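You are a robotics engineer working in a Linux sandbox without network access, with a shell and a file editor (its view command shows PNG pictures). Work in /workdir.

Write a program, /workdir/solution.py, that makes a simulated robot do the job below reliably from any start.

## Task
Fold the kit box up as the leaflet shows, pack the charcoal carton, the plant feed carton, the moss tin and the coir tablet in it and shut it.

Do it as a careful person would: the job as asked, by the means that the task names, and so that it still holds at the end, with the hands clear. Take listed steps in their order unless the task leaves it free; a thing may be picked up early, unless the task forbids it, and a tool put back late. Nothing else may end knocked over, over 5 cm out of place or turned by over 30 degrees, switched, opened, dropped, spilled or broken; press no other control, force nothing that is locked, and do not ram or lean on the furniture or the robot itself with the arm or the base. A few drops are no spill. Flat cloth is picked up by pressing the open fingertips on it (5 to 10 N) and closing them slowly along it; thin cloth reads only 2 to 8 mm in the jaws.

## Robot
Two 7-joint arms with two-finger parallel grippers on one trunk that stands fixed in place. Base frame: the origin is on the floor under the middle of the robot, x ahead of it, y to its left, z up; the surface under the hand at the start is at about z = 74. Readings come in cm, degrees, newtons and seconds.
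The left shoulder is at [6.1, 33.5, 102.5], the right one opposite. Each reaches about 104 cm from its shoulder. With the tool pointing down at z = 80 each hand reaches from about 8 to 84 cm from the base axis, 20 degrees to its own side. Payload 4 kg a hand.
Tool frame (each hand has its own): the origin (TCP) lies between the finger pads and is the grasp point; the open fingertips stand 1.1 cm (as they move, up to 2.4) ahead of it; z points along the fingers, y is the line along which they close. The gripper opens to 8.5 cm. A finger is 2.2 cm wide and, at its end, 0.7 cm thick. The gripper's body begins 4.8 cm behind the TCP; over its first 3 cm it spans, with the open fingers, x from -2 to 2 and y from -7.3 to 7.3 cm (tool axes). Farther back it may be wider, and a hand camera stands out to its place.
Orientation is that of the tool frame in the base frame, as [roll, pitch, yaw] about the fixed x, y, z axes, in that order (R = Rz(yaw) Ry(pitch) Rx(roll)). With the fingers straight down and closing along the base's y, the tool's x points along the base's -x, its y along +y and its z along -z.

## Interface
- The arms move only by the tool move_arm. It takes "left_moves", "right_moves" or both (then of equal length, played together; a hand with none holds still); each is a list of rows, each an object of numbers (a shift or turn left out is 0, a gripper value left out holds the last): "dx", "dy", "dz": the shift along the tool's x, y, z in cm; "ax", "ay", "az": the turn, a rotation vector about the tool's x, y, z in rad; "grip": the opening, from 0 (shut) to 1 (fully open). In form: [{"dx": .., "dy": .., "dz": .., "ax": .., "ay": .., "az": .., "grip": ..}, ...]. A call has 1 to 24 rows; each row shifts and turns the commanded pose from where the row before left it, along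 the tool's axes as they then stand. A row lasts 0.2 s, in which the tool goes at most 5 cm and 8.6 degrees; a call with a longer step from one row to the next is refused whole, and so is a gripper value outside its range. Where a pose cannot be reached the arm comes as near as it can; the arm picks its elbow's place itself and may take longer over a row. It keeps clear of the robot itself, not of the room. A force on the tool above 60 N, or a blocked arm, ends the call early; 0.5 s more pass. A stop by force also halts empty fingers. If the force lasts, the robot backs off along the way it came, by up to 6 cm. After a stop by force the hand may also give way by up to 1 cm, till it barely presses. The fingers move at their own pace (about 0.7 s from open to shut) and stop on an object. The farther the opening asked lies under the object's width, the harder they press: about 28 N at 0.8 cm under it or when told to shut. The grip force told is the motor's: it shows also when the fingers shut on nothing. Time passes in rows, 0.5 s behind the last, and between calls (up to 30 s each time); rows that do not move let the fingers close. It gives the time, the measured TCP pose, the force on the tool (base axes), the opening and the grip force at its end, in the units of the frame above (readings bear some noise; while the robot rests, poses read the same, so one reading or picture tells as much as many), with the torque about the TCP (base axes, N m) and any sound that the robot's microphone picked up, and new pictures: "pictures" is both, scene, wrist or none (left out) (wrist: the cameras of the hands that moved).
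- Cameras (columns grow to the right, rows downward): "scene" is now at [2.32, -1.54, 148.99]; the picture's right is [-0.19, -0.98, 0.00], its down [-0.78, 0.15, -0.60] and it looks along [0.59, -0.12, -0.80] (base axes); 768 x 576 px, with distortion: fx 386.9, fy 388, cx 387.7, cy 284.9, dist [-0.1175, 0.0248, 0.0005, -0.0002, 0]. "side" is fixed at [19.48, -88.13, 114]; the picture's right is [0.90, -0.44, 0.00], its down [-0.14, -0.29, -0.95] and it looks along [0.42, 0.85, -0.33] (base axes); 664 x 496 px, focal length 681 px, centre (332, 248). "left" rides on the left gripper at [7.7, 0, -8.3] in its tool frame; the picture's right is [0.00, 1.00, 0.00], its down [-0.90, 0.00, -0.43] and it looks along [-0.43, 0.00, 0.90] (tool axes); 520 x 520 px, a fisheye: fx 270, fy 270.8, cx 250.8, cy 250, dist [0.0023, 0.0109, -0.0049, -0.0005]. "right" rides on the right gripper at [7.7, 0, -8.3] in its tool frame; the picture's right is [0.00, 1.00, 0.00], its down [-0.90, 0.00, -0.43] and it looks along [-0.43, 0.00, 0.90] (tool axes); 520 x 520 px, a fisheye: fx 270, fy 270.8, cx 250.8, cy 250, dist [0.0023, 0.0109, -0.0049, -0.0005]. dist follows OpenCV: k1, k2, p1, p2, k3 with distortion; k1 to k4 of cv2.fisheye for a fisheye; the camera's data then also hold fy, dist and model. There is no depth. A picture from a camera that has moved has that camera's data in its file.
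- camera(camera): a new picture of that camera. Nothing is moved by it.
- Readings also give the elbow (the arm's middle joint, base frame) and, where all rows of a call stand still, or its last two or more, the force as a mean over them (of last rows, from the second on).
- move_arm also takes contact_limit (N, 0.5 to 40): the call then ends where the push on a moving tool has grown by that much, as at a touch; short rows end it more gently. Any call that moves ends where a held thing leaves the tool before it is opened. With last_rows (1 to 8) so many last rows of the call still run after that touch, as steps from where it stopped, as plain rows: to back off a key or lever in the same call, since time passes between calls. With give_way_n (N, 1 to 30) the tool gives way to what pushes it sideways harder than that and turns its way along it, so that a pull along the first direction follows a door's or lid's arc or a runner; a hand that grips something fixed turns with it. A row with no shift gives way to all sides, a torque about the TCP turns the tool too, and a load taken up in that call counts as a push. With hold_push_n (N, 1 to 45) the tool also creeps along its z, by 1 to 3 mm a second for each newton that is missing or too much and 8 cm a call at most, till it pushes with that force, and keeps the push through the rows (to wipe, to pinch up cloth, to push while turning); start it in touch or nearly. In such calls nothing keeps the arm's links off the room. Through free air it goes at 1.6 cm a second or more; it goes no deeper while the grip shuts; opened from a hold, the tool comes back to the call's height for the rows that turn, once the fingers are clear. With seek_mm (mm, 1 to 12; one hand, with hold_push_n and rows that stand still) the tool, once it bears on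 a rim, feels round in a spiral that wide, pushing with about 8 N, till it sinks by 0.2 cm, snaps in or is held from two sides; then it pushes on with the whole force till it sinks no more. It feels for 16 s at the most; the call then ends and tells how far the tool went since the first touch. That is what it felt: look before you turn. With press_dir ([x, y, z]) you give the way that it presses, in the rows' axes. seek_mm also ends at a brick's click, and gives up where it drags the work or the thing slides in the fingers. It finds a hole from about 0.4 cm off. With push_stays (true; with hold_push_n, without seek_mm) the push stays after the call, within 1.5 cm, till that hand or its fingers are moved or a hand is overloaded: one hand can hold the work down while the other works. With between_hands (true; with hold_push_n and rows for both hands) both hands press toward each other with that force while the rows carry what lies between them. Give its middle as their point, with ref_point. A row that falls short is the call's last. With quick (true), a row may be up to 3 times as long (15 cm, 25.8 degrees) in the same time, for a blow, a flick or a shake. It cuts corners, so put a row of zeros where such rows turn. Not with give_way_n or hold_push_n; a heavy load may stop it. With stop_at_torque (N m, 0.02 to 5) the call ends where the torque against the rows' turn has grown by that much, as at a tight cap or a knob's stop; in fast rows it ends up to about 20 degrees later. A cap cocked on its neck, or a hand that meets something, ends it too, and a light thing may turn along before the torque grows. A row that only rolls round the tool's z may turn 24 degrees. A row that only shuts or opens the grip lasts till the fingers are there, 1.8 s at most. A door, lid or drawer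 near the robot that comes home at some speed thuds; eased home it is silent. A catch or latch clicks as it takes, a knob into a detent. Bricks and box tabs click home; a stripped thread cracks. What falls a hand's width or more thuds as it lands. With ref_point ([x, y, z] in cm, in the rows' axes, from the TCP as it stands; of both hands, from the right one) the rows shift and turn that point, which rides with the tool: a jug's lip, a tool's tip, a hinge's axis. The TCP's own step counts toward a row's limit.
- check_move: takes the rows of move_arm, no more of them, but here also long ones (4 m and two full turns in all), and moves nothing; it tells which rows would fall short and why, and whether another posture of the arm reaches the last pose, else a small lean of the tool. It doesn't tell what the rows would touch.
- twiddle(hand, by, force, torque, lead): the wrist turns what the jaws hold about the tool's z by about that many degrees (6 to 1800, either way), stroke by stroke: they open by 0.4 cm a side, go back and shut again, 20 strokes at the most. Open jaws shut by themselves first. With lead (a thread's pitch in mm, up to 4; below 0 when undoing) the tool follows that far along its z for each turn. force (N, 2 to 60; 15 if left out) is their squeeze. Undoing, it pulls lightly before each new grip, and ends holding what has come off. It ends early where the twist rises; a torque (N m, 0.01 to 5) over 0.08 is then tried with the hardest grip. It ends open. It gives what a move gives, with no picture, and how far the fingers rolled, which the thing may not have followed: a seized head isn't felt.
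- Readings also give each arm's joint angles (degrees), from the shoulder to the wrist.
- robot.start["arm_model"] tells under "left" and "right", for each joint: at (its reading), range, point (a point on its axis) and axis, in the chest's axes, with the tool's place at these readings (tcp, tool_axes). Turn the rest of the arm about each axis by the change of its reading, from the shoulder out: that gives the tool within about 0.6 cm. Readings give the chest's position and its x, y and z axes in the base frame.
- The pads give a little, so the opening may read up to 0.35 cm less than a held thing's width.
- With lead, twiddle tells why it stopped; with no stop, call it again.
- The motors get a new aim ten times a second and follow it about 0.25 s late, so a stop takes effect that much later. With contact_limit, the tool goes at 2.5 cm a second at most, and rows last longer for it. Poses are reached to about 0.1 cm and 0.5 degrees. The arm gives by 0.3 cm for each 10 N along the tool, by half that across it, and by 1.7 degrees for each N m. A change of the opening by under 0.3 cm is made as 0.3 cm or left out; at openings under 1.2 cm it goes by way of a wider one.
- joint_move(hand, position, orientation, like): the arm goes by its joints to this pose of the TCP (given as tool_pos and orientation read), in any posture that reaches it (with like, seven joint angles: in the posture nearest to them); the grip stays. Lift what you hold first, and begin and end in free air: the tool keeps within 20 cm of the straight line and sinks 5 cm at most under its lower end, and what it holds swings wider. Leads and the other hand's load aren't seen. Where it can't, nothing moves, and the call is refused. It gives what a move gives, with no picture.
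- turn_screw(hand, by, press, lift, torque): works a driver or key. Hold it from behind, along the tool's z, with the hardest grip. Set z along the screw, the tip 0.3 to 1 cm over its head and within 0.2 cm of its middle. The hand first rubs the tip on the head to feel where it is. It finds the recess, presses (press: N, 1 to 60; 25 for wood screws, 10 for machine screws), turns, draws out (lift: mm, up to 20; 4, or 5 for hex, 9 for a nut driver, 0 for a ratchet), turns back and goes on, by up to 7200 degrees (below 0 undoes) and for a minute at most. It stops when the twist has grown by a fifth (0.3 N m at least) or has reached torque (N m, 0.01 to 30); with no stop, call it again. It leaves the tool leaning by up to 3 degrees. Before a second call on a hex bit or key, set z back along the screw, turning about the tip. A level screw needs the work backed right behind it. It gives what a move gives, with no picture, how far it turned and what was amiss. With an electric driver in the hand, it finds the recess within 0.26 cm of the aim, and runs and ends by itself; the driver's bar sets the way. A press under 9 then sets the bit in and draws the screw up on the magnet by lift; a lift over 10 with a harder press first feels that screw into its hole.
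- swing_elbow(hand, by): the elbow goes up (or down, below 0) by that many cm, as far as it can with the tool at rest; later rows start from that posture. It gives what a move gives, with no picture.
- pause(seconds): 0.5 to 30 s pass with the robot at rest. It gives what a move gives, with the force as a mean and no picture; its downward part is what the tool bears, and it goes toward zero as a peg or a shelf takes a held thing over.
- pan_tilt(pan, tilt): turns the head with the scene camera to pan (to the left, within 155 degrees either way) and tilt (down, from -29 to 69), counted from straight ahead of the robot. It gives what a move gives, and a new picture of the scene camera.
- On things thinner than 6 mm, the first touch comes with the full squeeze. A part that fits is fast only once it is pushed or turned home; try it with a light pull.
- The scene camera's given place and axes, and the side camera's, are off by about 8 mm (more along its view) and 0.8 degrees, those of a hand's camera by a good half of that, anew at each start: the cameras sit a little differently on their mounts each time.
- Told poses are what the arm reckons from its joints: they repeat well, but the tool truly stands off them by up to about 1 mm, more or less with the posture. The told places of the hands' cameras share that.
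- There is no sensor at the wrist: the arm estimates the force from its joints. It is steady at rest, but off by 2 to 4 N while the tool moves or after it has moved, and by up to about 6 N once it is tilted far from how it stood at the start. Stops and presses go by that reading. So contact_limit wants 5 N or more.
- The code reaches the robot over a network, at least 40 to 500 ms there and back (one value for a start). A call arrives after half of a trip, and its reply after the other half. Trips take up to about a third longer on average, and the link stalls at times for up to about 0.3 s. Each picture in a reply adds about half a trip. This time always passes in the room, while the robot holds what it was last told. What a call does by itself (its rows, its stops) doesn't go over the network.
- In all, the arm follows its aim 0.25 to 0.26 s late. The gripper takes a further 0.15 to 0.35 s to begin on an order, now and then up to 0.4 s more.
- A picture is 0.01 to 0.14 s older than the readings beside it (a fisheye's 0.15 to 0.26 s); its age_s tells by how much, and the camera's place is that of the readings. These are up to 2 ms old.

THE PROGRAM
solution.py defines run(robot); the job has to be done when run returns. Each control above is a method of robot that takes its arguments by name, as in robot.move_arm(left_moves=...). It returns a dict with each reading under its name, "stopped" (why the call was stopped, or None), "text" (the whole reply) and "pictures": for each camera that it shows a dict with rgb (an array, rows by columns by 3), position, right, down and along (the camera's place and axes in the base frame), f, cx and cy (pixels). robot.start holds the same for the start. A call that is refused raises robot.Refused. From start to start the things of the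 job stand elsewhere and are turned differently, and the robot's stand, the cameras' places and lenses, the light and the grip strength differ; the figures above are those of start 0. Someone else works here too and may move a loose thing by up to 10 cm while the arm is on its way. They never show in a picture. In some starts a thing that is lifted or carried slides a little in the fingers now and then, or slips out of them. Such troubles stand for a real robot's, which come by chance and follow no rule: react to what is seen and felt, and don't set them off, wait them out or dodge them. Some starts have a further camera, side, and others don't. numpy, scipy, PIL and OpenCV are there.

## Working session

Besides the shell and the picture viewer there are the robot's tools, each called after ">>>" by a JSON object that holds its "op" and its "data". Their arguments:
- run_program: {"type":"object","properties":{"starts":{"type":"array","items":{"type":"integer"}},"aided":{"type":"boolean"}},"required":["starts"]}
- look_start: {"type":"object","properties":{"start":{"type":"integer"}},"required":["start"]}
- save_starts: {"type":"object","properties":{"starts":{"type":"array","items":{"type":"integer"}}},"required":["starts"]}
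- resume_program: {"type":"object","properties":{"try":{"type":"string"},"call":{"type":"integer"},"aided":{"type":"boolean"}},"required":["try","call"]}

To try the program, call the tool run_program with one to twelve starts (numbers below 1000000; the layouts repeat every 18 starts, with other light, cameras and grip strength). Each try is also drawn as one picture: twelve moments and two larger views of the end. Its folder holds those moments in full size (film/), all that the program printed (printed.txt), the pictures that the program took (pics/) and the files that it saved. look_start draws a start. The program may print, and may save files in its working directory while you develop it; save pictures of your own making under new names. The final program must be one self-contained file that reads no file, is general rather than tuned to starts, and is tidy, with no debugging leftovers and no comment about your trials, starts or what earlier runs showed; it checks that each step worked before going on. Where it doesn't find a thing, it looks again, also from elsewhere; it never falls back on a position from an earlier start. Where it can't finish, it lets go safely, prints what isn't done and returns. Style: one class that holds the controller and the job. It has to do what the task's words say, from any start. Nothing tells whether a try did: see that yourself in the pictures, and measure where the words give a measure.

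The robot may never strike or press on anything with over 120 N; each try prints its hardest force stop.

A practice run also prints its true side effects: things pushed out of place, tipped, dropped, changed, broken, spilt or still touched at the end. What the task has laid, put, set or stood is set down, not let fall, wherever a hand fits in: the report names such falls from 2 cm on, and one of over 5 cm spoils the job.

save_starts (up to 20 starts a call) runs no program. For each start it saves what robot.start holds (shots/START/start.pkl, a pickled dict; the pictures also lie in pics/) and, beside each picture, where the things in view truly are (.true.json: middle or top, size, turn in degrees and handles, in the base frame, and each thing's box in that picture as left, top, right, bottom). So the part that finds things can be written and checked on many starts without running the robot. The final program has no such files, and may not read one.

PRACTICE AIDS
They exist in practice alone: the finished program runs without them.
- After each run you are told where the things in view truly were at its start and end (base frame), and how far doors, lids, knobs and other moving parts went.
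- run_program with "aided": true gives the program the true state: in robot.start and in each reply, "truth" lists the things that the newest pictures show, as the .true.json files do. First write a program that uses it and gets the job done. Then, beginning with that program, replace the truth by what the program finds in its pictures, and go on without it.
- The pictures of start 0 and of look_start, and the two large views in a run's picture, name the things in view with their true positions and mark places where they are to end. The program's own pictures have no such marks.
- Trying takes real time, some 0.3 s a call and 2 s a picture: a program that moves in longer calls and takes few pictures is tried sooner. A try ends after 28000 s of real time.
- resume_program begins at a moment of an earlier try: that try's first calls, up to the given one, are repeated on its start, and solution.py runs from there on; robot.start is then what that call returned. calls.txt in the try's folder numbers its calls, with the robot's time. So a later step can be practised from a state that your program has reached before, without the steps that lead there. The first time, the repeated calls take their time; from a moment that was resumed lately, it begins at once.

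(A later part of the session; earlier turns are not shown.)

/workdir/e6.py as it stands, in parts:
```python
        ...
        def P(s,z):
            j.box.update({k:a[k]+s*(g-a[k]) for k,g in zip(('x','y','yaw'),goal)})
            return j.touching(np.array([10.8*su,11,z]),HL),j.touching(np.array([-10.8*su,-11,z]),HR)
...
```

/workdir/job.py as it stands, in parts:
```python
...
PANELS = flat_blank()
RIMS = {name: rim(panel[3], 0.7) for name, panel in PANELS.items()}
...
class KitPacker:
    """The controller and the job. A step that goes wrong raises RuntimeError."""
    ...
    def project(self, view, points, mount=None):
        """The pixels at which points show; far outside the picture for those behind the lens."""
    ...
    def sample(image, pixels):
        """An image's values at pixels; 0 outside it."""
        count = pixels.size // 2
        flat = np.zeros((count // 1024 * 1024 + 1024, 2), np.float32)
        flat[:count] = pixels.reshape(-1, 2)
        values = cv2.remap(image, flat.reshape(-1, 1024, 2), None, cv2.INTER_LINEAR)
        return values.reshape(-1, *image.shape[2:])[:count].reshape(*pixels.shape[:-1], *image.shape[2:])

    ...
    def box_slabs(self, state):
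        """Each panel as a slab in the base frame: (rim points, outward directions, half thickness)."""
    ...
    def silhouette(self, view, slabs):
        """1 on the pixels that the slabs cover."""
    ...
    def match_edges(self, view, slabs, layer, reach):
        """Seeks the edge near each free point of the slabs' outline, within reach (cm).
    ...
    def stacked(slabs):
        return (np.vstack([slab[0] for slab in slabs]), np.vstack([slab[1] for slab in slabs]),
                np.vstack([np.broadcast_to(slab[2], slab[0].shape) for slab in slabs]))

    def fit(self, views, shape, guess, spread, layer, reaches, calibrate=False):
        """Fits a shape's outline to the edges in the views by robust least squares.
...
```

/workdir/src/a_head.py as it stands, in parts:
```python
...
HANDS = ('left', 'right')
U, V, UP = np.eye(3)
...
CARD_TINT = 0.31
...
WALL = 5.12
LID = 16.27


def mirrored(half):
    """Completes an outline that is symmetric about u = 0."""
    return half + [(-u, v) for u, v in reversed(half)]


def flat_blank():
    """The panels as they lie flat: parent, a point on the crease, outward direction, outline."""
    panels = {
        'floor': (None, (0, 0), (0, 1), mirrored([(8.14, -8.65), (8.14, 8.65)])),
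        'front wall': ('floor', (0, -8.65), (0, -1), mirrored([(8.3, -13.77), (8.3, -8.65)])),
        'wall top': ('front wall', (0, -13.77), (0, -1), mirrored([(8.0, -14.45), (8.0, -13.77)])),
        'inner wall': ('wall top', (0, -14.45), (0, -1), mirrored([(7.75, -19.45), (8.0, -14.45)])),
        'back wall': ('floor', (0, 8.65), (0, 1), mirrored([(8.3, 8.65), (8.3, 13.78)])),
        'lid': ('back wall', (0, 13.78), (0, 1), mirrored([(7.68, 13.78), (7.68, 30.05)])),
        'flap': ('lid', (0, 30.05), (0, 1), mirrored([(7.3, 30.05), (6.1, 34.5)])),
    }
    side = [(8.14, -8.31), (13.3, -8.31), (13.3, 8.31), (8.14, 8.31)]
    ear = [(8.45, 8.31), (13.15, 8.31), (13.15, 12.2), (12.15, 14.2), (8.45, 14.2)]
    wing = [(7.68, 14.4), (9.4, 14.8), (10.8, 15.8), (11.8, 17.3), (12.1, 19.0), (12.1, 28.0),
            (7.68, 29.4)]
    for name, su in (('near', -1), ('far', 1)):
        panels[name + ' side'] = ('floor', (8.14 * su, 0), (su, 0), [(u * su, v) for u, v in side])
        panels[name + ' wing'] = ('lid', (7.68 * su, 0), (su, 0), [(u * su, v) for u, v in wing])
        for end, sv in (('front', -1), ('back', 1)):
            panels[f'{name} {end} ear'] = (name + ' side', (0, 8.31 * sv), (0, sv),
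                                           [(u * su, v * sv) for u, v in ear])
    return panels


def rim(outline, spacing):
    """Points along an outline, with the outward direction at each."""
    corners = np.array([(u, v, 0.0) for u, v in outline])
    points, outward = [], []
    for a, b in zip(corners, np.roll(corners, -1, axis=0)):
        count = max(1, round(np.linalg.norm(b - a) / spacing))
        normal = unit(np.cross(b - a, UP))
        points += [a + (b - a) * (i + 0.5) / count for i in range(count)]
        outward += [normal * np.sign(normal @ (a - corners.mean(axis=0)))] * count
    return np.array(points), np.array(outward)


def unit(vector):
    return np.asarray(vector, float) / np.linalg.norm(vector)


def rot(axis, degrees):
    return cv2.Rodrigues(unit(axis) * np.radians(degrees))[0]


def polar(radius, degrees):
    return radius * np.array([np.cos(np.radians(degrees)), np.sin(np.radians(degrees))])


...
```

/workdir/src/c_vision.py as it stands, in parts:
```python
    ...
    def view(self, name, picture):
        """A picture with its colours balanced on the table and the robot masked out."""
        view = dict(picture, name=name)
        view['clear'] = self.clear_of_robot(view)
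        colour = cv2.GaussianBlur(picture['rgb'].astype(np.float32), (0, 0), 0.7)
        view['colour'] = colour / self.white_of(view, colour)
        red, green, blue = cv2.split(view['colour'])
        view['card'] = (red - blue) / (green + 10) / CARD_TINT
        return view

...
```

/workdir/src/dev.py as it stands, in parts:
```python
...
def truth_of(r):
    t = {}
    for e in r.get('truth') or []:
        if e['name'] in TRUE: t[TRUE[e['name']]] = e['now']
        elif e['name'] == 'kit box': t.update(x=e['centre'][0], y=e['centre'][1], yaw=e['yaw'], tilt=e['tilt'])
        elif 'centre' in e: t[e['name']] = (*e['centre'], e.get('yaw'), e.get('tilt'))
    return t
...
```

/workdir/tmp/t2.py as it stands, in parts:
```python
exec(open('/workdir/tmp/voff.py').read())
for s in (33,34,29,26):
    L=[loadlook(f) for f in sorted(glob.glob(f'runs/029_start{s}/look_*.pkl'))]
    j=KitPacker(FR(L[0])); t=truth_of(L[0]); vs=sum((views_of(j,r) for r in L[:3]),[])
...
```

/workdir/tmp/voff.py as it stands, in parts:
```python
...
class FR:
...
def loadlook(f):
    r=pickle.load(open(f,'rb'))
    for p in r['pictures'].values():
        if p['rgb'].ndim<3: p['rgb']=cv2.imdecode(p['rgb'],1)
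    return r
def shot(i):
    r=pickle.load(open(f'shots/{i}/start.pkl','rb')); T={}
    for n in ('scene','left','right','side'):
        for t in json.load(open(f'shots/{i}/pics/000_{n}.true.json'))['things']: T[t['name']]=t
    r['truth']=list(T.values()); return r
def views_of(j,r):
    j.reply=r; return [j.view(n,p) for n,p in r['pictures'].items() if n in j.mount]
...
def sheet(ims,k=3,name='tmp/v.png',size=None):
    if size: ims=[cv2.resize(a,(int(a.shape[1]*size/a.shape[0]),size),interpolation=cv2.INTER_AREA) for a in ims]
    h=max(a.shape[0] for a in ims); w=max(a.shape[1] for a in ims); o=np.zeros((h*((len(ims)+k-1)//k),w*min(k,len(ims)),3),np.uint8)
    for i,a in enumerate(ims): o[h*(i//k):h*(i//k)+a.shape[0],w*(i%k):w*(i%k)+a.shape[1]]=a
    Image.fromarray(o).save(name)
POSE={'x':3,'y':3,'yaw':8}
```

View /workdir/tmp/v.png

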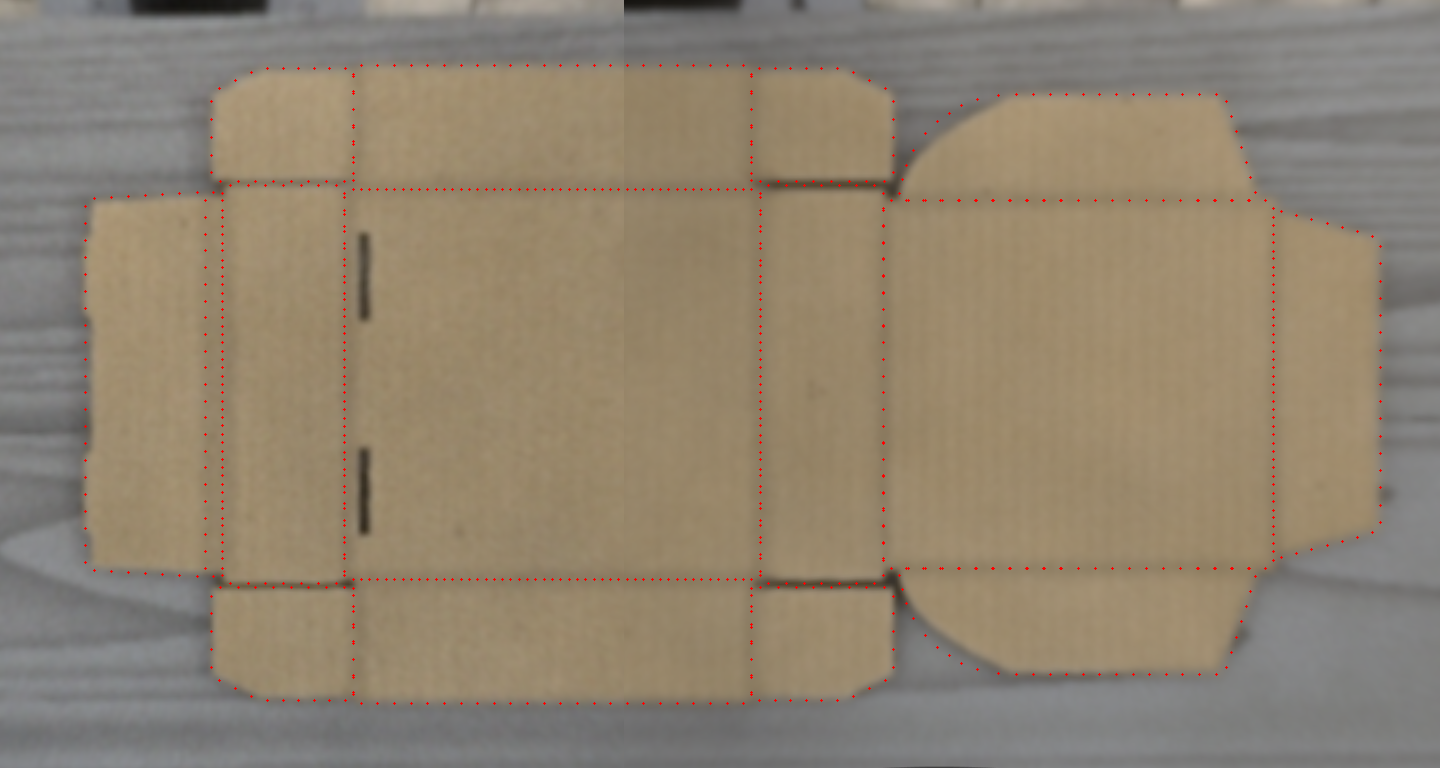

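```bash
cd /workdir && cat > tmp/t3.py <<'EOF'
exec(open('/workdir/tmp/voff.py').read())
from collections import defaultdict
acc=defaultdict(list)
names=sum(([n]*len(RIMS[n][0]) for n in PANELS),[]); flat=np.vstack([RIMS[n][0] for n in PANELS]); fo=np.vstack([RIMS[n][1] for n in PANELS])
for s in (33,34,29,26):
    L=[loadlook(f) for f in sorted(glob.glob(f'runs/029_start{s}/look_*.pkl'))]
    j=KitPacker(FR(L[0])); t=truth_of(L[0]); vs=sum((views_of(j,r) for r in L[:3]),[])
    j.box.update({k:t[k] for k in POSE})
    f,sup=j.fit(vs,j.box_slabs,j.box,POSE,'card',(2,1.5,1,0.6,0.4,0.4,.4),calibrate=True); print(s,np.round([f[k]-t[k] for k in POSE],2),sup.sum(0))
    sets=[(vs,f)]
    for r in L[3:]:
        t=truth_of(r); w=views_of(j,r); sets.append((w,j.fit(w,j.box_slabs,{**j.box,**{k:t[k] for k in POSE}},POSE,'card',(1,.6,.4,.4))[0]))
    for vs,f in sets:
        sl=j.box_slabs(f); P,O,H=j.stacked(sl)
        for v in vs:
            if v['name']=='scene': continue
            idx,face,n,e,ok=j.match_edges(v,sl,'card',0.8); sp=P[idx]+face*H[idx]; px=j.project(v,sp)
            k=((j.project(v,sp+0.1*O[idx])-px)*n).sum(1)*10; m=((e-px)*n).sum(1)/k
            for i,a,o,kk in zip(idx,m,ok,k):
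                if o and kk>5: acc[(names[i].replace('near ','').replace('far ',''),round(abs(flat[i,0]),2),round(flat[i,1],2),round(fo[i,0]*np.sign(flat[i,0]),2),round(fo[i,1],2))].append(a)
last=None
for k in sorted(acc,key=lambda k:(k[0],k[3],k[4],k[2],k[1])):
    if len(acc[k])<6: continue
    if (k[0],k[3],k[4])!=last: print('\n',k[0],k[3:],end=': '); last=(k[0],k[3],k[4])
    print(f'({k[1]:.1f},{k[2]:.1f}){np.median(acc[k]):+.2f}',end=' ')
EOF
python3 tmp/t3.py | sed 's/np.float64//g'
```

```text
33 [-0.17 -0.    0.31] [1437 1550]
34 [ 0.1  -0.01 -0.25] [1456 1540]
29 [-0.11 -0.03  0.02] [1360 1490]
26 [-0.   -0.02 -0.09] [1445 1533]

 back ear ((0.0), (1.0)): (9.6,14.2)+0.12 (10.3,14.2)+0.10 (11.0,14.2)+0.09 (11.8,14.2)+0.07 
 back ear ((0.89), (0.45)): (13.0,12.5)+0.01 (12.7,13.2)+0.01 (12.3,13.9)-0.01 
 back ear ((1.0), (-0.0)): (13.2,8.6)-0.00 (13.2,9.3)-0.04 (13.2,9.9)-0.03 (13.2,10.6)-0.02 (13.2,11.2)-0.01 (13.2,11.9)-0.02 
 back wall ((-0.0), (1.0)): (8.0,13.8)+0.22 
 flap ((0.0), (1.0)): (0.0,34.5)-0.00 (0.7,34.5)-0.00 (1.4,34.5)-0.01 (2.1,34.5)-0.00 (2.9,34.5)-0.00 (3.6,34.5)-0.00 (4.3,34.5)-0.01 (5.0,34.5)-0.00 (5.7,34.5)-0.03 
 flap ((0.97), (0.26)): (7.2,30.4)+0.05 (7.0,31.0)+0.02 (6.9,31.6)+0.02 (6.7,32.3)+0.02 (6.5,32.9)+0.00 (6.4,33.5)+0.00 (6.2,34.2)-0.02 
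 front ear ((-0.0), (-1.0)): (8.8,-14.2)+0.09 (9.6,-14.2)+0.09 (10.3,-14.2)+0.10 (11.0,-14.2)+0.09 (11.8,-14.2)+0.08 
 front ear ((0.89), (-0.45)): (12.3,-13.9)+0.03 (12.7,-13.2)+0.03 (13.0,-12.5)+0.01 
 front ear ((1.0), (0.0)): (13.2,-11.9)-0.01 (13.2,-11.2)-0.00 (13.2,-10.6)-0.00 (13.2,-9.9)-0.01 (13.2,-9.3)-0.02 (13.2,-8.6)-0.01 
 front wall ((0.0), (-1.0)): (8.0,-13.8)+0.25 
 inner wall ((-0.0), (-1.0)): (0.3,-19.4)-0.12 (1.1,-19.4)-0.13 (1.8,-19.4)-0.13 (2.5,-19.4)-0.09 (3.2,-19.4)+0.15 (3.9,-19.4)+0.17 (4.6,-19.4)+0.17 (5.3,-19.4)+0.17 (6.0,-19.4)+0.11 (6.7,-19.4)-0.11 (7.4,-19.4)-0.14 
 inner wall ((1.0), (-0.05)): (7.8,-19.1)-0.12 (7.8,-18.4)-0.09 (7.8,-17.7)-0.09 (7.9,-16.9)-0.08 (7.9,-16.2)-0.08 (8.0,-15.5)-0.07 (8.0,-14.8)-0.07 
 lid ((-0.0), (1.0)): (7.3,30.1)+0.23 
 lid ((1.0), (0.0)): (7.7,14.1)+0.24 (7.7,29.7)+0.19 
 side ((1.0), (-0.0)): (13.3,-8.0)-0.03 (13.3,-7.3)-0.00 (13.3,-6.6)+0.02 (13.3,-5.9)+0.02 (13.3,-5.2)+0.02 (13.3,-4.5)+0.02 (13.3,-3.8)+0.01 (13.3,-3.1)+0.01 (13.3,-2.4)+0.01 (13.3,-1.7)+0.01 (13.3,-1.0)+0.01 (13.3,-0.3)+0.00 (13.3,0.3)-0.00 (13.3,1.0)+0.00 (13.3,1.7)+0.01 (13.3,2.4)+0.00 (13.3,3.1)-0.00 (13.3,3.8)-0.00 (13.3,4.5)+0.01 (13.3,5.2)-0.00 (13.3,5.9)-0.01 (13.3,6.6)+0.01 (13.3,7.3)-0.01 (13.3,8.0)-0.02 
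 wall top ((1.0), (0.0)): (8.0,-14.1)-0.06 
 wing ((0.23), (-0.97)): (8.0,14.5)+0.04 
 wing ((0.3), (0.95)): (11.8,28.1)-0.14 (11.2,28.3)-0.07 (10.5,28.5)-0.02 (9.9,28.7)+0.02 (9.3,28.9)+0.05 (8.6,29.1)+0.12 (8.0,29.3)+0.15 
 wing ((0.58), (-0.81)): (9.8,15.1)-0.27 (10.4,15.6)-0.49 
 wing ((0.83), (-0.55)): (11.0,16.1)-0.57 (11.3,16.6)-0.57 (11.6,17.1)-0.57 
 wing ((0.98), (-0.17)): (11.9,17.7)-0.49 (12.0,18.6)-0.24 
 wing ((1.0), (-0.0)): (12.1,19.4)-0.05 (12.1,20.0)-0.01 (12.1,20.7)-0.02 (12.1,21.4)-0.02 (12.1,22.1)-0.02 (12.1,22.8)-0.01 (12.1,23.5)-0.03 (12.1,24.2)-0.03 (12.1,24.9)-0.03 (12.1,25.6)-0.04 (12.1,26.3)-0.03 (12.1,27.0)-0.04 (12.1,27.6)-0.08 
```

```bash
cd /workdir && python3 - <<'EOF'
p='src/a_head.py'; s=open(p).read()
s=s.replace("""mirrored([(7.75, -19.45), (8.0, -14.45)])),""","""mirrored(inner)),""")
s=s.replace("""    panels = {
        'floor'""","""    inner = [(3.0, -19.33), (3.0, -19.62), (6.3, -19.62), (6.3, -19.33), (7.65, -19.33), (7.93, -14.45)]
    panels = {
        'floor'""")
s=s.replace("(8.0, -14.45), (8.0, -13.77)","(7.95, -14.45), (7.95, -13.77)")
s=s.replace("(13.15, 12.2), (12.15, 14.2), (8.45, 14.2)","(13.15, 12.25), (12.12, 14.3), (8.45, 14.3)")
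s=s.replace("""[(7.68, 14.4), (9.4, 14.8), (10.8, 15.8), (11.8, 17.3), (12.1, 19.0), (12.1, 28.0),
            (7.68, 29.4)]""","[(7.68, 14.35), (9.0, 14.85), (10.3, 16.1), (12.08, 19.1), (12.08, 27.85), (7.68, 29.6)]")
s=s.replace("""    points, outward = [], []
    for a, b in zip(corners, np.roll(corners, -1, axis=0)):
        count = max(1, round(np.linalg.norm(b - a) / spacing))
        normal = unit(np.cross(b - a, UP))
        points += [a + (b - a) * (i + 0.5) / count for i in range(count)]
        outward += [normal * np.sign(normal @ (a - corners.mean(axis=0)))] * count
""","""    following = np.roll(corners, -1, axis=0)
    sense = np.sign(np.cross(corners, following)[:, 2].sum())
    points, outward = [], []
    for a, b in zip(corners, following):
        count = round(np.linalg.norm(b - a) / spacing)
        points += [a + (b - a) * (i + 0.5) / count for i in range(count)]
        outward += [sense * unit(np.cross(b - a, UP))] * count
""")
open(p,'w').write(s)
EOF
python3 tmp/t3.py | head -4
cat > tmp/t4.py <<'EOF'
exec(open('/workdir/tmp/voff.py').read())
ims=[]
for s in (33,34,29,26):
    L=[loadlook(f) for f in sorted(glob.glob(f'runs/029_start{s}/look_*.pkl'))]
    j=KitPacker(FR(L[0])); t=truth_of(L[0]); vs=sum((views_of(j,r) for r in L[:3]),[])
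    j.box.update({k:t[k] for k in POSE})
    j.box,sup=j.fit(vs,j.box_slabs,j.box,POSE,'card',(2,1.5,1,0.6,0.4,0.4,.4),calibrate=True)
    X,Y=np.meshgrid(np.arange(100,24,-.2),np.arange(80,-50,-.2),indexing='ij'); P=np.stack([X,Y,0*X+74],-1)
    st=[]
    for v in vs:
        px=j.project(v,P); a=j.sample(v['colour'],px); ok=j.sample(v['clear'],px)>.99
        g=ok&(X>45)&(X<66)&(Y>-22)&(Y<50)&(j.sample(v['card'],px)<0.3)
        a=a/np.median(a[g][:,1])*120; a[~ok]=np.nan; st.append(a)
    m=np.nan_to_num(np.nanmedian(st,0)); ims.append(np.clip(m,0,255).astype(np.uint8))
sheet(ims,2)
EOF
python3 tmp/t4.py 2>&1 | grep -v -i warn
```

```text
33 [-0.14 -0.06  0.24] [1531 1568]
34 [ 0.11 -0.05 -0.31] [1525 1548]
29 [-0.1  -0.04  0.08] [1455 1515]
26 [-0.01 -0.02 -0.05] [1535 1547]
  m=np.nan_to_num(np.nanmedian(st,0)); ims.append(np.clip(m,0,255).astype(np.uint8))
```

View /workdir/tmp/v.png

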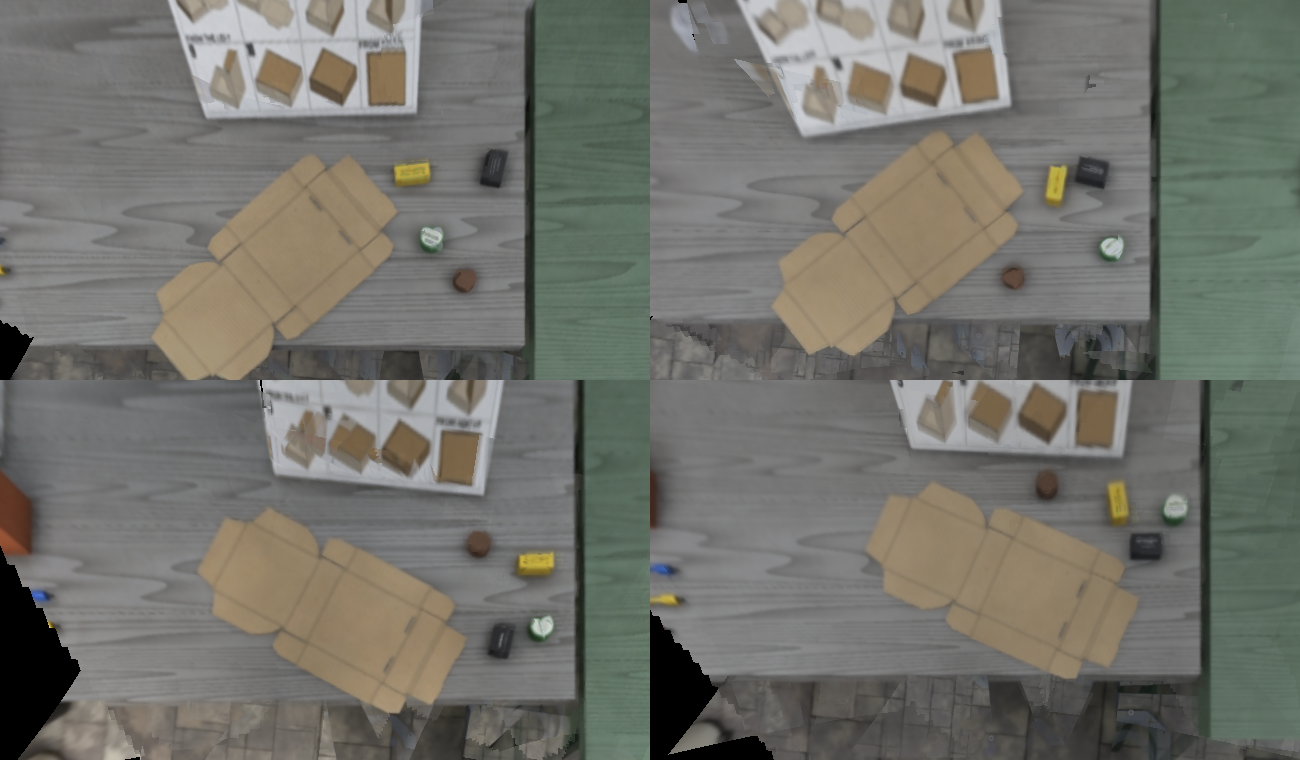

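```bash
cd /workdir && cat > tmp/t5.py <<'EOF'
exec(open('/workdir/tmp/voff.py').read())
import warnings; warnings.simplefilter('ignore')
ims=[]
for i in range(18):
    r=shot(i); j=KitPacker(FR(r)); vs=views_of(j,r); t=truth_of(r); j.box.update({k:t[k] for k in POSE})
    j.box,sup=j.fit(vs,j.box_slabs,j.box,{'x':.05,'y':.05,'yaw':.3},'card',(2,1.5,1,0.6,0.4,0.4),calibrate=True)
    xs=np.arange(22,58,.25); X,Y=np.meshgrid(xs,np.arange(-22,55,.5),indexing='ij'); P=np.stack([X,Y,0*X+74],-1)
    s=f'{i:2d}'
    for v in vs:
        px=j.project(v,P); a=np.log(j.sample(v['colour'],px)[...,1]+5); ok=(j.sample(v['clear'],px)>.99)&(j.sample(j.silhouette(v,j.box_slabs(j.box)),px)==0)
        a[~ok]=np.nan; d=a[4:]-a[:-4]; n=(~np.isnan(d)).sum(1)
        m=np.nan_to_num(np.nanmedian(d if v['name']=='scene' else abs(d),1))*(n>15); k=np.argsort(-m); k2=[q for q in k if abs(q-k[0])>8][0]
        s+=f" | {v['name']} {xs[k[0]+2]:.1f} {m[k[0]]:.2f} ({xs[k2+2]:.1f} {m[k2]:.2f})"
    print(s)
    for name in ('charcoal carton','plant feed carton','moss tin','coir tablet'):
        for v in vs:
            if v['name']=='right':
                p=j.project(v,np.array(t[name][:3])); ims.append(cv2.resize(cv2.getRectSubPix(np.clip(v['colour'],0,255).astype(np.uint8),(60,60),tuple(map(float,p))),(120,120),interpolation=cv2.INTER_CUBIC))
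sheet(ims,12)
EOF
python3 tmp/t5.py
```

```text
 0 | scene 35.0 0.34 (52.8 0.09) | right 36.2 0.32 (54.0 0.23) | left 36.2 0.36 (52.8 0.12)
 1 | scene 30.2 0.41 (44.8 0.07) | right 31.2 0.35 (49.0 0.18) | left 31.2 0.33 (48.0 0.16)
 2 | scene 35.0 0.25 (54.2 0.08) | right 36.2 0.25 (53.2 0.13) | left 56.0 0.20 (36.5 0.19)
 3 | scene 40.0 0.49 (55.2 0.05) | right 41.0 0.25 (52.2 0.16) | left 41.0 0.38 (38.2 0.13)
 4 | scene 39.8 0.38 (52.0 0.06) | right 41.0 0.29 (54.0 0.15) | left 41.5 0.58 (47.8 0.09)
 5 | scene 39.8 0.58 (54.8 0.06) | right 41.0 0.22 (47.2 0.13) | left 41.0 0.58 (47.5 0.11)
 6 | scene 35.0 0.53 (46.8 0.11) | right 36.5 0.31 (53.0 0.26) | left 36.2 0.33 (54.0 0.15)
 7 | scene 36.0 0.36 (54.2 0.09) | right 36.2 0.22 (47.2 0.16) | left 36.2 0.38 (54.2 0.17)
 8 | scene 39.8 0.35 (57.2 0.08) | right 41.0 0.24 (22.5 0.09) | left 41.2 0.32 (54.2 0.09)
 9 | scene 31.0 0.23 (42.0 0.06) | right 31.2 0.19 (42.2 0.14) | left 31.2 0.21 (52.2 0.13)
10 | scene 44.8 0.42 (57.0 0.04) | right 46.2 0.19 (57.0 0.14) | left 46.2 0.28 (23.8 0.10)
11 | scene 36.0 0.17 (52.5 0.12) | right 45.0 0.30 (42.8 0.14) | left 36.0 0.26 (52.5 0.09)
12 | scene 39.8 0.22 (54.2 0.09) | right 41.2 0.16 (27.5 0.12) | left 40.8 0.21 (47.2 0.10)
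13 | scene 41.2 0.39 (55.0 0.10) | right 41.0 0.32 (54.5 0.17) | left 41.5 0.28 (54.8 0.17)
14 | scene 36.0 0.24 (54.2 0.07) | right 36.5 0.21 (53.0 0.16) | left 36.5 0.17 (53.2 0.10)
15 | scene 30.2 0.41 (36.5 0.06) | right 31.5 0.32 (48.2 0.16) | left 31.5 0.33 (41.8 0.11)
16 | scene 35.0 0.30 (54.0 0.07) | right 36.0 0.28 (46.8 0.13) | left 36.2 0.47 (53.0 0.15)
17 | scene 36.2 0.23 (54.2 0.06) | right 54.2 0.28 (36.0 0.20) | left 36.5 0.31 (54.2 0.14)
```

View /workdir/tmp/v.png

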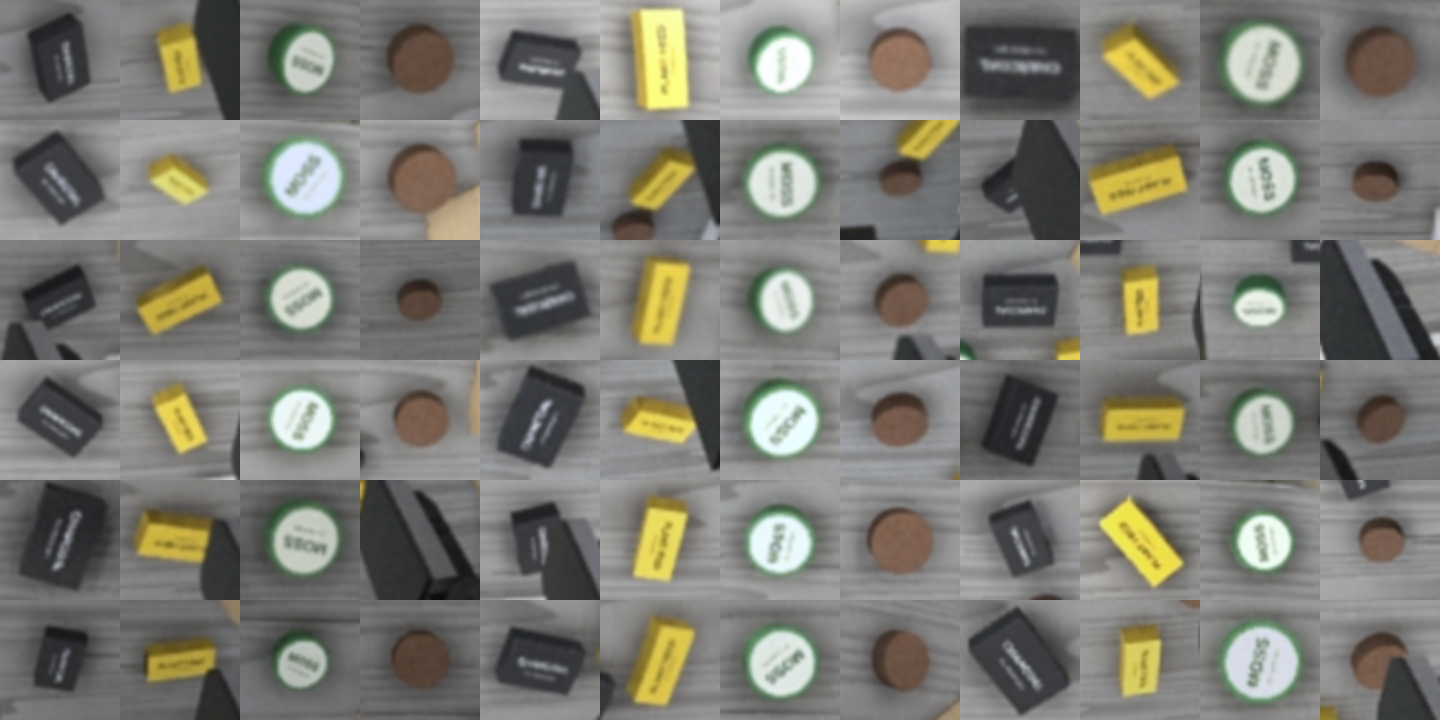

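```bash
cd /workdir && cat >> src/c_vision.py <<'EOF'

    # ---------------------------------------------------------------- the table

    def from_above(self, view, layer, height=0.0):
        """A layer of a view as seen from above on the map's grid; NaN where the view shows nothing."""
        pixels = self.project(view, MAP + (self.table + height) * UP)
        values = self.sample(view[layer], pixels)
        values[self.sample(view['clear'], pixels) < 0.99] = np.nan
        return values

    def table_edge(self, views):
        """The x of the table's near edge, where the even, grey grain gives way to the floor."""
        rough = []
        for view in views:
            colour = np.log(self.from_above(view, 'colour') + 5)
            box = self.sample(cv2.dilate(self.silhouette(view, self.box_slabs(self.box)), np.ones((7, 7))),
                              self.project(view, MAP + self.table * UP))
            colour[(box > 0) | (MAP[..., 1] < -22) | (MAP[..., 1] > 55)] = np.nan
            change = abs(colour[:, 4:, 1] - colour[:, :-4, 1])
            rough.append(np.minimum(change, 0.15) + np.minimum(abs(colour[:, 4:, 0] - colour[:, 4:, 2]), 0.15))
        rough = np.hstack(rough)
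        profile = np.nansum(rough, axis=1) / (np.isfinite(rough).sum(axis=1) + 1e-9)
        step = np.convolve(profile, np.repeat([-1, 1], 6), 'valid')
        xs = MAP[6:-5, 0, 0] - CELL / 2
        return xs[np.argmax(np.where(xs < self.box['x'] - 3, step, 0))]
EOF
cat >> src/a_head.py <<'EOF'
CELL = 0.5
MAP = np.stack(np.meshgrid(np.arange(20, 100, CELL), np.arange(-55, 85, CELL), [0.0], indexing='ij'), -1)[:, :, 0]
EOF
cat > tmp/t5.py <<'EOF'
exec(open('/workdir/tmp/voff.py').read())
out=[]
for i in range(18):
    r=shot(i); j=KitPacker(FR(r)); vs=views_of(j,r); t=truth_of(r); j.box.update({k:t[k] for k in POSE})
    j.box,sup=j.fit(vs,j.box_slabs,j.box,{'x':.05,'y':.05,'yaw':.3},'card',(2,1.5,1,0.6,0.4,0.4),calibrate=True)
    out.append((i,float(j.table_edge(vs)),[float(j.table_edge([v])) for v in vs]))
print(out)
for s in (33,34,29,26):
    L=[loadlook(f) for f in sorted(glob.glob(f'runs/029_start{s}/look_*.pkl'))]
    j=KitPacker(FR(L[0])); t=truth_of(L[0]); vs=sum((views_of(j,r) for r in L[:3]),[])
    j.box.update({k:t[k] for k in POSE})
    j.box,sup=j.fit(vs,j.box_slabs,j.box,POSE,'card',(2,1.5,1,0.6,0.4,0.4,.4),calibrate=True)
    print(s%18,j.table_edge(vs))
EOF
python3 tmp/t5.py
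```

```text
[(0, 36.25, [35.25, 36.25, 36.25]), (1, 30.75, [30.25, 31.25, 31.25]), (2, 36.25, [34.75, 36.25, 36.25]), (3, 40.25, [39.75, 40.75, 40.75]), (4, 41.25, [39.75, 41.25, 41.25]), (5, 40.75, [39.75, 40.75, 41.25]), (6, 35.25, [35.25, 36.25, 36.25]), (7, 36.25, [34.75, 36.25, 36.25]), (8, 41.25, [39.75, 41.25, 41.25]), (9, 31.25, [30.25, 31.25, 31.25]), (10, 45.75, [44.75, 45.75, 46.25]), (11, 35.75, [35.25, 36.25, 35.75]), (12, 41.25, [40.25, 41.25, 41.25]), (13, 41.25, [39.75, 41.25, 41.25]), (14, 36.25, [35.25, 36.25, 36.25]), (15, 31.25, [30.25, 31.25, 31.25]), (16, 36.25, [35.25, 36.25, 36.25]), (17, 36.25, [35.25, 36.25, 36.25])]
15 30.75
16 36.25
11 35.75
8 40.75
```

```bash
cd /workdir && python3 - <<'EOF'
p='src/c_vision.py'; s=open(p).read()
s=s[:s.index("    # ---------------------------------------------------------------- the table")]
s=s.replace("""        view['card'] = (red - blue) / (green + 10) / CARD_TINT
""","""        most, least = view['colour'].max(axis=2) + 10, view['colour'].min(axis=2) + 10
        view['card'] = (red - blue) / (green + 10) / CARD_TINT
        view['charcoal carton'] = -1.4 * np.log(most) - 2 * (most - least) / most
        view['plant feed carton'] = (np.minimum(red, green) - blue) / (green + 10) / 0.6
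        view['coir tablet'] = np.clip((red - 1.6 * green + 0.6 * blue) / (green + 10) / 0.27, -0.1, 1.5)
        view['moss tin'] = np.maximum(green - np.maximum(red, blue), 0) / (green + 10) / 0.3
""")
s+='''    # ---------------------------------------------------------------- the table and the things

    def from_above(self, view, layer, height=0.0):
        """A layer of a view as seen from above on the map's grid; NaN where the view shows nothing."""
        pixels = self.project(view, MAP + (self.table + height) * UP)
        values = self.sample(view[layer], pixels)
        values[self.sample(view['clear'], pixels) < 0.99] = np.nan
        return values

    @staticmethod
    def median_of(stack):
        """The median along the first axis over the values that are not NaN."""
        ordered, count = np.sort(stack, axis=0), np.isfinite(stack).sum(axis=0, keepdims=True)
        return sum(np.take_along_axis(ordered, i, axis=0)[0] for i in ((count - 1) // 2, count // 2)) / 2

    def map_table(self, views):
        """Finds the table's near edge and the part of its top that is plain, grey and clear."""
        outlines = [((points - self.table * UP - MAP[0, 0])[:, 1::-1] / CELL).round().astype(np.int32)
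                    for points, _, _ in self.box_slabs(self.box)]
        blank = np.zeros(MAP.shape[:2], np.uint8)
        for outline in outlines:
            cv2.fillPoly(blank, [outline], 1)
        blank = cv2.dilate(blank, np.ones((9, 9))) > 0
        middle = ~blank & (abs(MAP[..., 1] - 16) < 38)
        layers = []
        for view in views:
            colour = np.log(self.from_above(view, 'colour') + 5)
            level = colour[middle & (abs(MAP[..., 0] - self.box['x'] - 4) < 12), 1]
            if view['name'] in HANDS and np.isfinite(level).sum() > 200:
                layers.append(colour - np.nanmedian(level))
        layers = np.array(layers)
        tint = layers.max(axis=3) - layers.min(axis=3)
        rough = np.minimum(abs(layers - np.roll(layers, 4, axis=2))[..., 1], 0.15) + np.minimum(tint, 0.15)
        rough[:, ~middle] = np.nan
        profile = np.nansum(rough, axis=(0, 2)) / (np.isfinite(rough).sum(axis=(0, 2)) + 1e-9)
        step, xs = np.convolve(profile, np.repeat([-1, 1], 6), 'valid'), MAP[6:-5, 0, 0] - CELL / 2
        self.edge = xs[np.argmax(np.where(xs < self.box['x'] - 3, step, 0))]
        shade = np.nan_to_num(self.median_of(layers[..., 1]), nan=-3).astype(np.float32)
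        contrast = cv2.morphologyEx(cv2.blur(shade, (3, 3)), cv2.MORPH_GRADIENT, np.ones((5, 5)))
        plain = (blank | (contrast < 0.3) & (self.median_of(tint) < 0.16)) & (MAP[..., 0] > self.edge)
        regions = cv2.connectedComponents(plain.astype(np.uint8), connectivity=4)[1]
        self.free = regions == np.bincount(regions[blank & plain]).argmax()
        hull = cv2.convexHull(np.argwhere(self.free)[:, ::-1].astype(np.int32))
        self.top = cv2.fillConvexPoly(np.zeros(MAP.shape[:2], np.uint8), hull, 1) > 0

    def thing_slabs(self, name, state):
        """A thing as one thick slab, lying as state says."""
        length, breadth, height = state['size']
        if name in ROUND and length == breadth:
            outline = [polar(length / 2, angle) for angle in range(0, 360, 12)]
        else:
            outline = mirrored([(length / 2, -breadth / 2), (length / 2, breadth / 2)])
        points, outward = rim(outline, 0.45)
        turn = rot(UP, state['yaw'])
        middle = np.array([state['x'], state['y'], self.table + state['foot'] + height / 2])
        return [(points @ turn.T + middle, outward @ turn.T, UP * height / 2)]

    def spots(self, views, name, area):
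        """Places in an area of the map where a patch of the thing's colour stands out, best first."""
        def ring(layer, radius):
            shifts = [np.round(polar(radius / CELL, angle)).astype(int) for angle in range(0, 360, 30)]
            return np.sort([np.roll(layer, tuple(shift), axis=(0, 1))[area] for shift in shifts], axis=0)

        scores = []
        for view in views:
            layer = self.from_above(view, name, 1.5)
            if name == 'moss tin':
                layer = cv2.dilate(layer, np.ones((2, 2)))
            scores.append(ring(layer, 2.2 if name == 'moss tin' else 1.2)[4] - ring(layer, 4.6)[7])
        score, places = np.nan_to_num(self.median_of(np.array(scores))), MAP[area][:, :2]
        spots = []
        while len(spots) < 3 and score.max(initial=0) > 0.15:
            distance = np.linalg.norm(places - places[score.argmax()], axis=1)
            spots.append(places[(distance < 3) & (score > 0.7 * score.max())].mean(axis=0))
            score[distance < 4] = 0
        return spots

    def find_thing(self, views, name, area):
        """The thing's place and turn, and how much of its outline shows there (0 to 1); None if none does."""
        best, shape = None, lambda state: self.thing_slabs(name, state)
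        spread = {'x': 1.5, 'y': 1.5} if name in ROUND else {'x': 1.5, 'y': 1.5, 'yaw': 30}
        for x, y in self.spots(views, name, area):
            for yaw in (0,) if name in ROUND else (0, 45, 90, 135):
                guess = {'x': x, 'y': y, 'yaw': yaw, 'foot': 0.0, 'size': THINGS[name]}
                state, support = self.fit(views, shape, guess, spread, name, (1.5, 1, 0.7, 0.5, 0.4))
                state['sure'] = support[:, 0].sum() / (support[:, 1].sum() + 4)
                if best is None or state['sure'] > best['sure']:
                    best = state
            if best['sure'] > 0.7:
                break
        return best if best and best['sure'] > 0.5 else None
'''
open(p,'w').write(s)
p='src/a_head.py'; s=open(p).read()
s=s.replace("LID = 16.27\n","""LID = 16.27
THINGS = {'charcoal carton': (6.0, 4.0, 2.0), 'plant feed carton': (6.6, 3.0, 2.0),
          'moss tin': (4.9, 4.9, 2.0), 'coir tablet': (4.4, 4.4, 1.9)}
ROUND = ('moss tin', 'coir tablet')
""")
open(p,'w').write(s)
EOF
cat > tmp/t6.py <<'EOF'
exec(open('/workdir/tmp/voff.py').read())
ims=[]
def go(tag,j,vs,t):
    t0=time.time(); j.map_table(vs); s=f'{tag} edge {j.edge}'
    for n in THINGS:
        f=j.find_thing(vs,n,j.top)
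        s+=' | None' if f is None else f" | {f['x']-t[n][0]:+.1f} {f['y']-t[n][1]:+.1f} {0 if n in ROUND else (f['yaw']-t[n][3]+90)%180-90:+.0f} s{f['sure']:.2f}"
    print(s,round(time.time()-t0,1))
    m=np.nan_to_num(j.median_of(np.array([j.from_above(v,'colour') for v in vs]))).clip(0,255).astype(np.uint8)
    m[~j.free,0]=np.minimum(255,m[~j.free,0].astype(int)+70); m[~j.top]//=2
    ims.append(m[::-1,::-1])
for i in range(18):
    r=shot(i); j=KitPacker(FR(r)); vs=views_of(j,r); t=truth_of(r); j.box.update({k:t[k] for k in POSE})
    j.box,sup=j.fit(vs,j.box_slabs,j.box,{'x':.05,'y':.05,'yaw':.3},'card',(2,1.5,1,0.6,0.4,0.4),calibrate=True)
    go(i,j,vs,t)
for s in (33,34,29,26):
    L=[loadlook(f) for f in sorted(glob.glob(f'runs/029_start{s}/look_*.pkl'))]
    j=KitPacker(FR(L[0])); t=truth_of(L[0]); vs=sum((views_of(j,r) for r in L[:3]),[])
    j.box.update({k:t[k] for k in POSE})
    j.box,sup=j.fit(vs,j.box_slabs,j.box,POSE,'card',(2,1.5,1,0.6,0.4,0.4,.4),calibrate=True)
    go(s,j,vs,t)
sheet(ims,5)
EOF
python3 tmp/t6.py
```

```text
0 edge 36.25 | -0.1 +0.0 -1 s0.96 | +0.0 -0.1 -0 s0.96 | +0.0 +0.2 +0 s0.57 | -0.1 +0.0 +0 s0.81 0.4
1 edge 31.25 | +0.1 -0.0 +0 s0.96 | +0.0 +0.1 -0 s0.75 | +0.2 +0.2 +0 s0.57 | +0.1 -0.1 +0 s0.78 0.3
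2 edge 36.25 | +0.2 -0.0 +0 s0.83 | +0.3 -0.1 +0 s0.96 | +0.2 +0.0 +0 s0.71 | +0.1 +0.0 +0 s0.79 0.3
3 edge 47.25 | -0.1 +0.0 -0 s0.96 | None | None | -0.1 +0.1 +0 s0.85 0.4
4 edge 41.25 | -0.0 +0.1 +0 s0.95 | None | +0.2 +0.1 +0 s0.68 | None 0.3
5 edge 41.25 | -0.1 +0.0 -2 s0.91 | -0.0 -0.0 -1 s0.93 | -0.0 -0.0 +0 s0.63 | +0.3 -0.2 +0 s0.53 0.4
6 edge 44.75 | -0.0 -0.1 -0 s0.96 | +0.0 -0.1 -1 s0.95 | None | +0.3 -0.1 +0 s0.63 0.3
7 edge 36.25 | +0.0 +0.0 +0 s0.79 | +0.1 -0.0 +1 s0.93 | +0.2 +0.1 +0 s0.63 | +0.4 +0.2 +0 s0.60 0.3
8 edge 41.25 | +0.1 -0.0 -0 s0.96 | +0.1 -0.0 -0 s0.96 | +0.5 -0.1 +0 s0.53 | -0.1 -0.2 +0 s0.51 0.3
9 edge 31.25 | -0.2 +0.0 -0 s0.93 | +0.0 -0.1 -1 s0.94 | -0.0 +0.0 +0 s0.61 | None 0.3
10 edge 45.75 | -0.1 +0.0 -0 s0.96 | +0.1 +0.1 -0 s0.92 | +0.1 +0.1 +0 s0.72 | +0.3 -0.0 +0 s0.59 0.3
11 edge 36.25 | +0.1 +0.0 -0 s0.94 | +0.1 +0.2 +0 s0.96 | +0.3 +0.2 +0 s0.60 | +0.3 +0.2 +0 s0.74 0.3
12 edge 41.25 | -0.3 +0.2 -0 s0.77 | -0.2 -0.1 -0 s0.96 | -0.1 +0.2 +0 s0.65 | -0.3 +0.0 +0 s0.65 0.4
13 edge 41.25 | +0.1 +0.0 +0 s0.94 | +0.0 -0.0 -1 s0.94 | +0.2 -0.1 +0 s0.64 | +0.0 +0.0 +0 s0.84 0.3
14 edge 36.25 | +16.8 +39.6 +68 s0.53 | +0.2 +0.1 +0 s0.95 | +0.2 +0.1 +0 s0.73 | +0.2 +0.2 +0 s0.69 0.4
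15 edge 31.25 | -0.1 +0.0 -1 s0.96 | -0.0 -0.1 +0 s0.96 | +0.2 -0.0 +0 s0.78 | -0.1 +0.0 +0 s0.87 0.4
16 edge 36.25 | +0.2 +0.1 -0 s0.90 | +0.2 +0.0 +0 s0.94 | +0.2 -0.0 +0 s0.66 | +0.0 +0.1 +0 s0.87 0.3
17 edge 36.25 | +0.1 +0.0 +1 s0.85 | +0.2 +0.0 +1 s0.93 | +0.2 -0.0 +0 s0.66 | +0.4 +0.0 +0 s0.62 0.3
33 edge 31.25 | -0.2 +0.1 -0 s0.99 | -0.2 +0.0 +0 s0.98 | -0.0 -0.0 +0 s0.78 | None 0.9
34 edge 36.25 | +9.4 +25.9 +50 s0.67 | +0.1 -0.0 -0 s0.96 | +0.1 -0.1 +0 s0.61 | +0.1 -0.0 +0 s0.93 1.0
29 edge 36.25 | +0.0 +0.1 -0 s0.86 | +0.0 +0.1 +0 s0.99 | +0.1 -0.1 +0 s0.63 | +0.1 +0.1 +0 s0.78 0.8
26 edge 41.25 | +0.0 -0.0 -0 s0.89 | +0.1 -0.0 +0 s0.96 | +0.3 -0.1 +0 s0.67 | +0.2 +0.1 +0 s0.84 0.7
```

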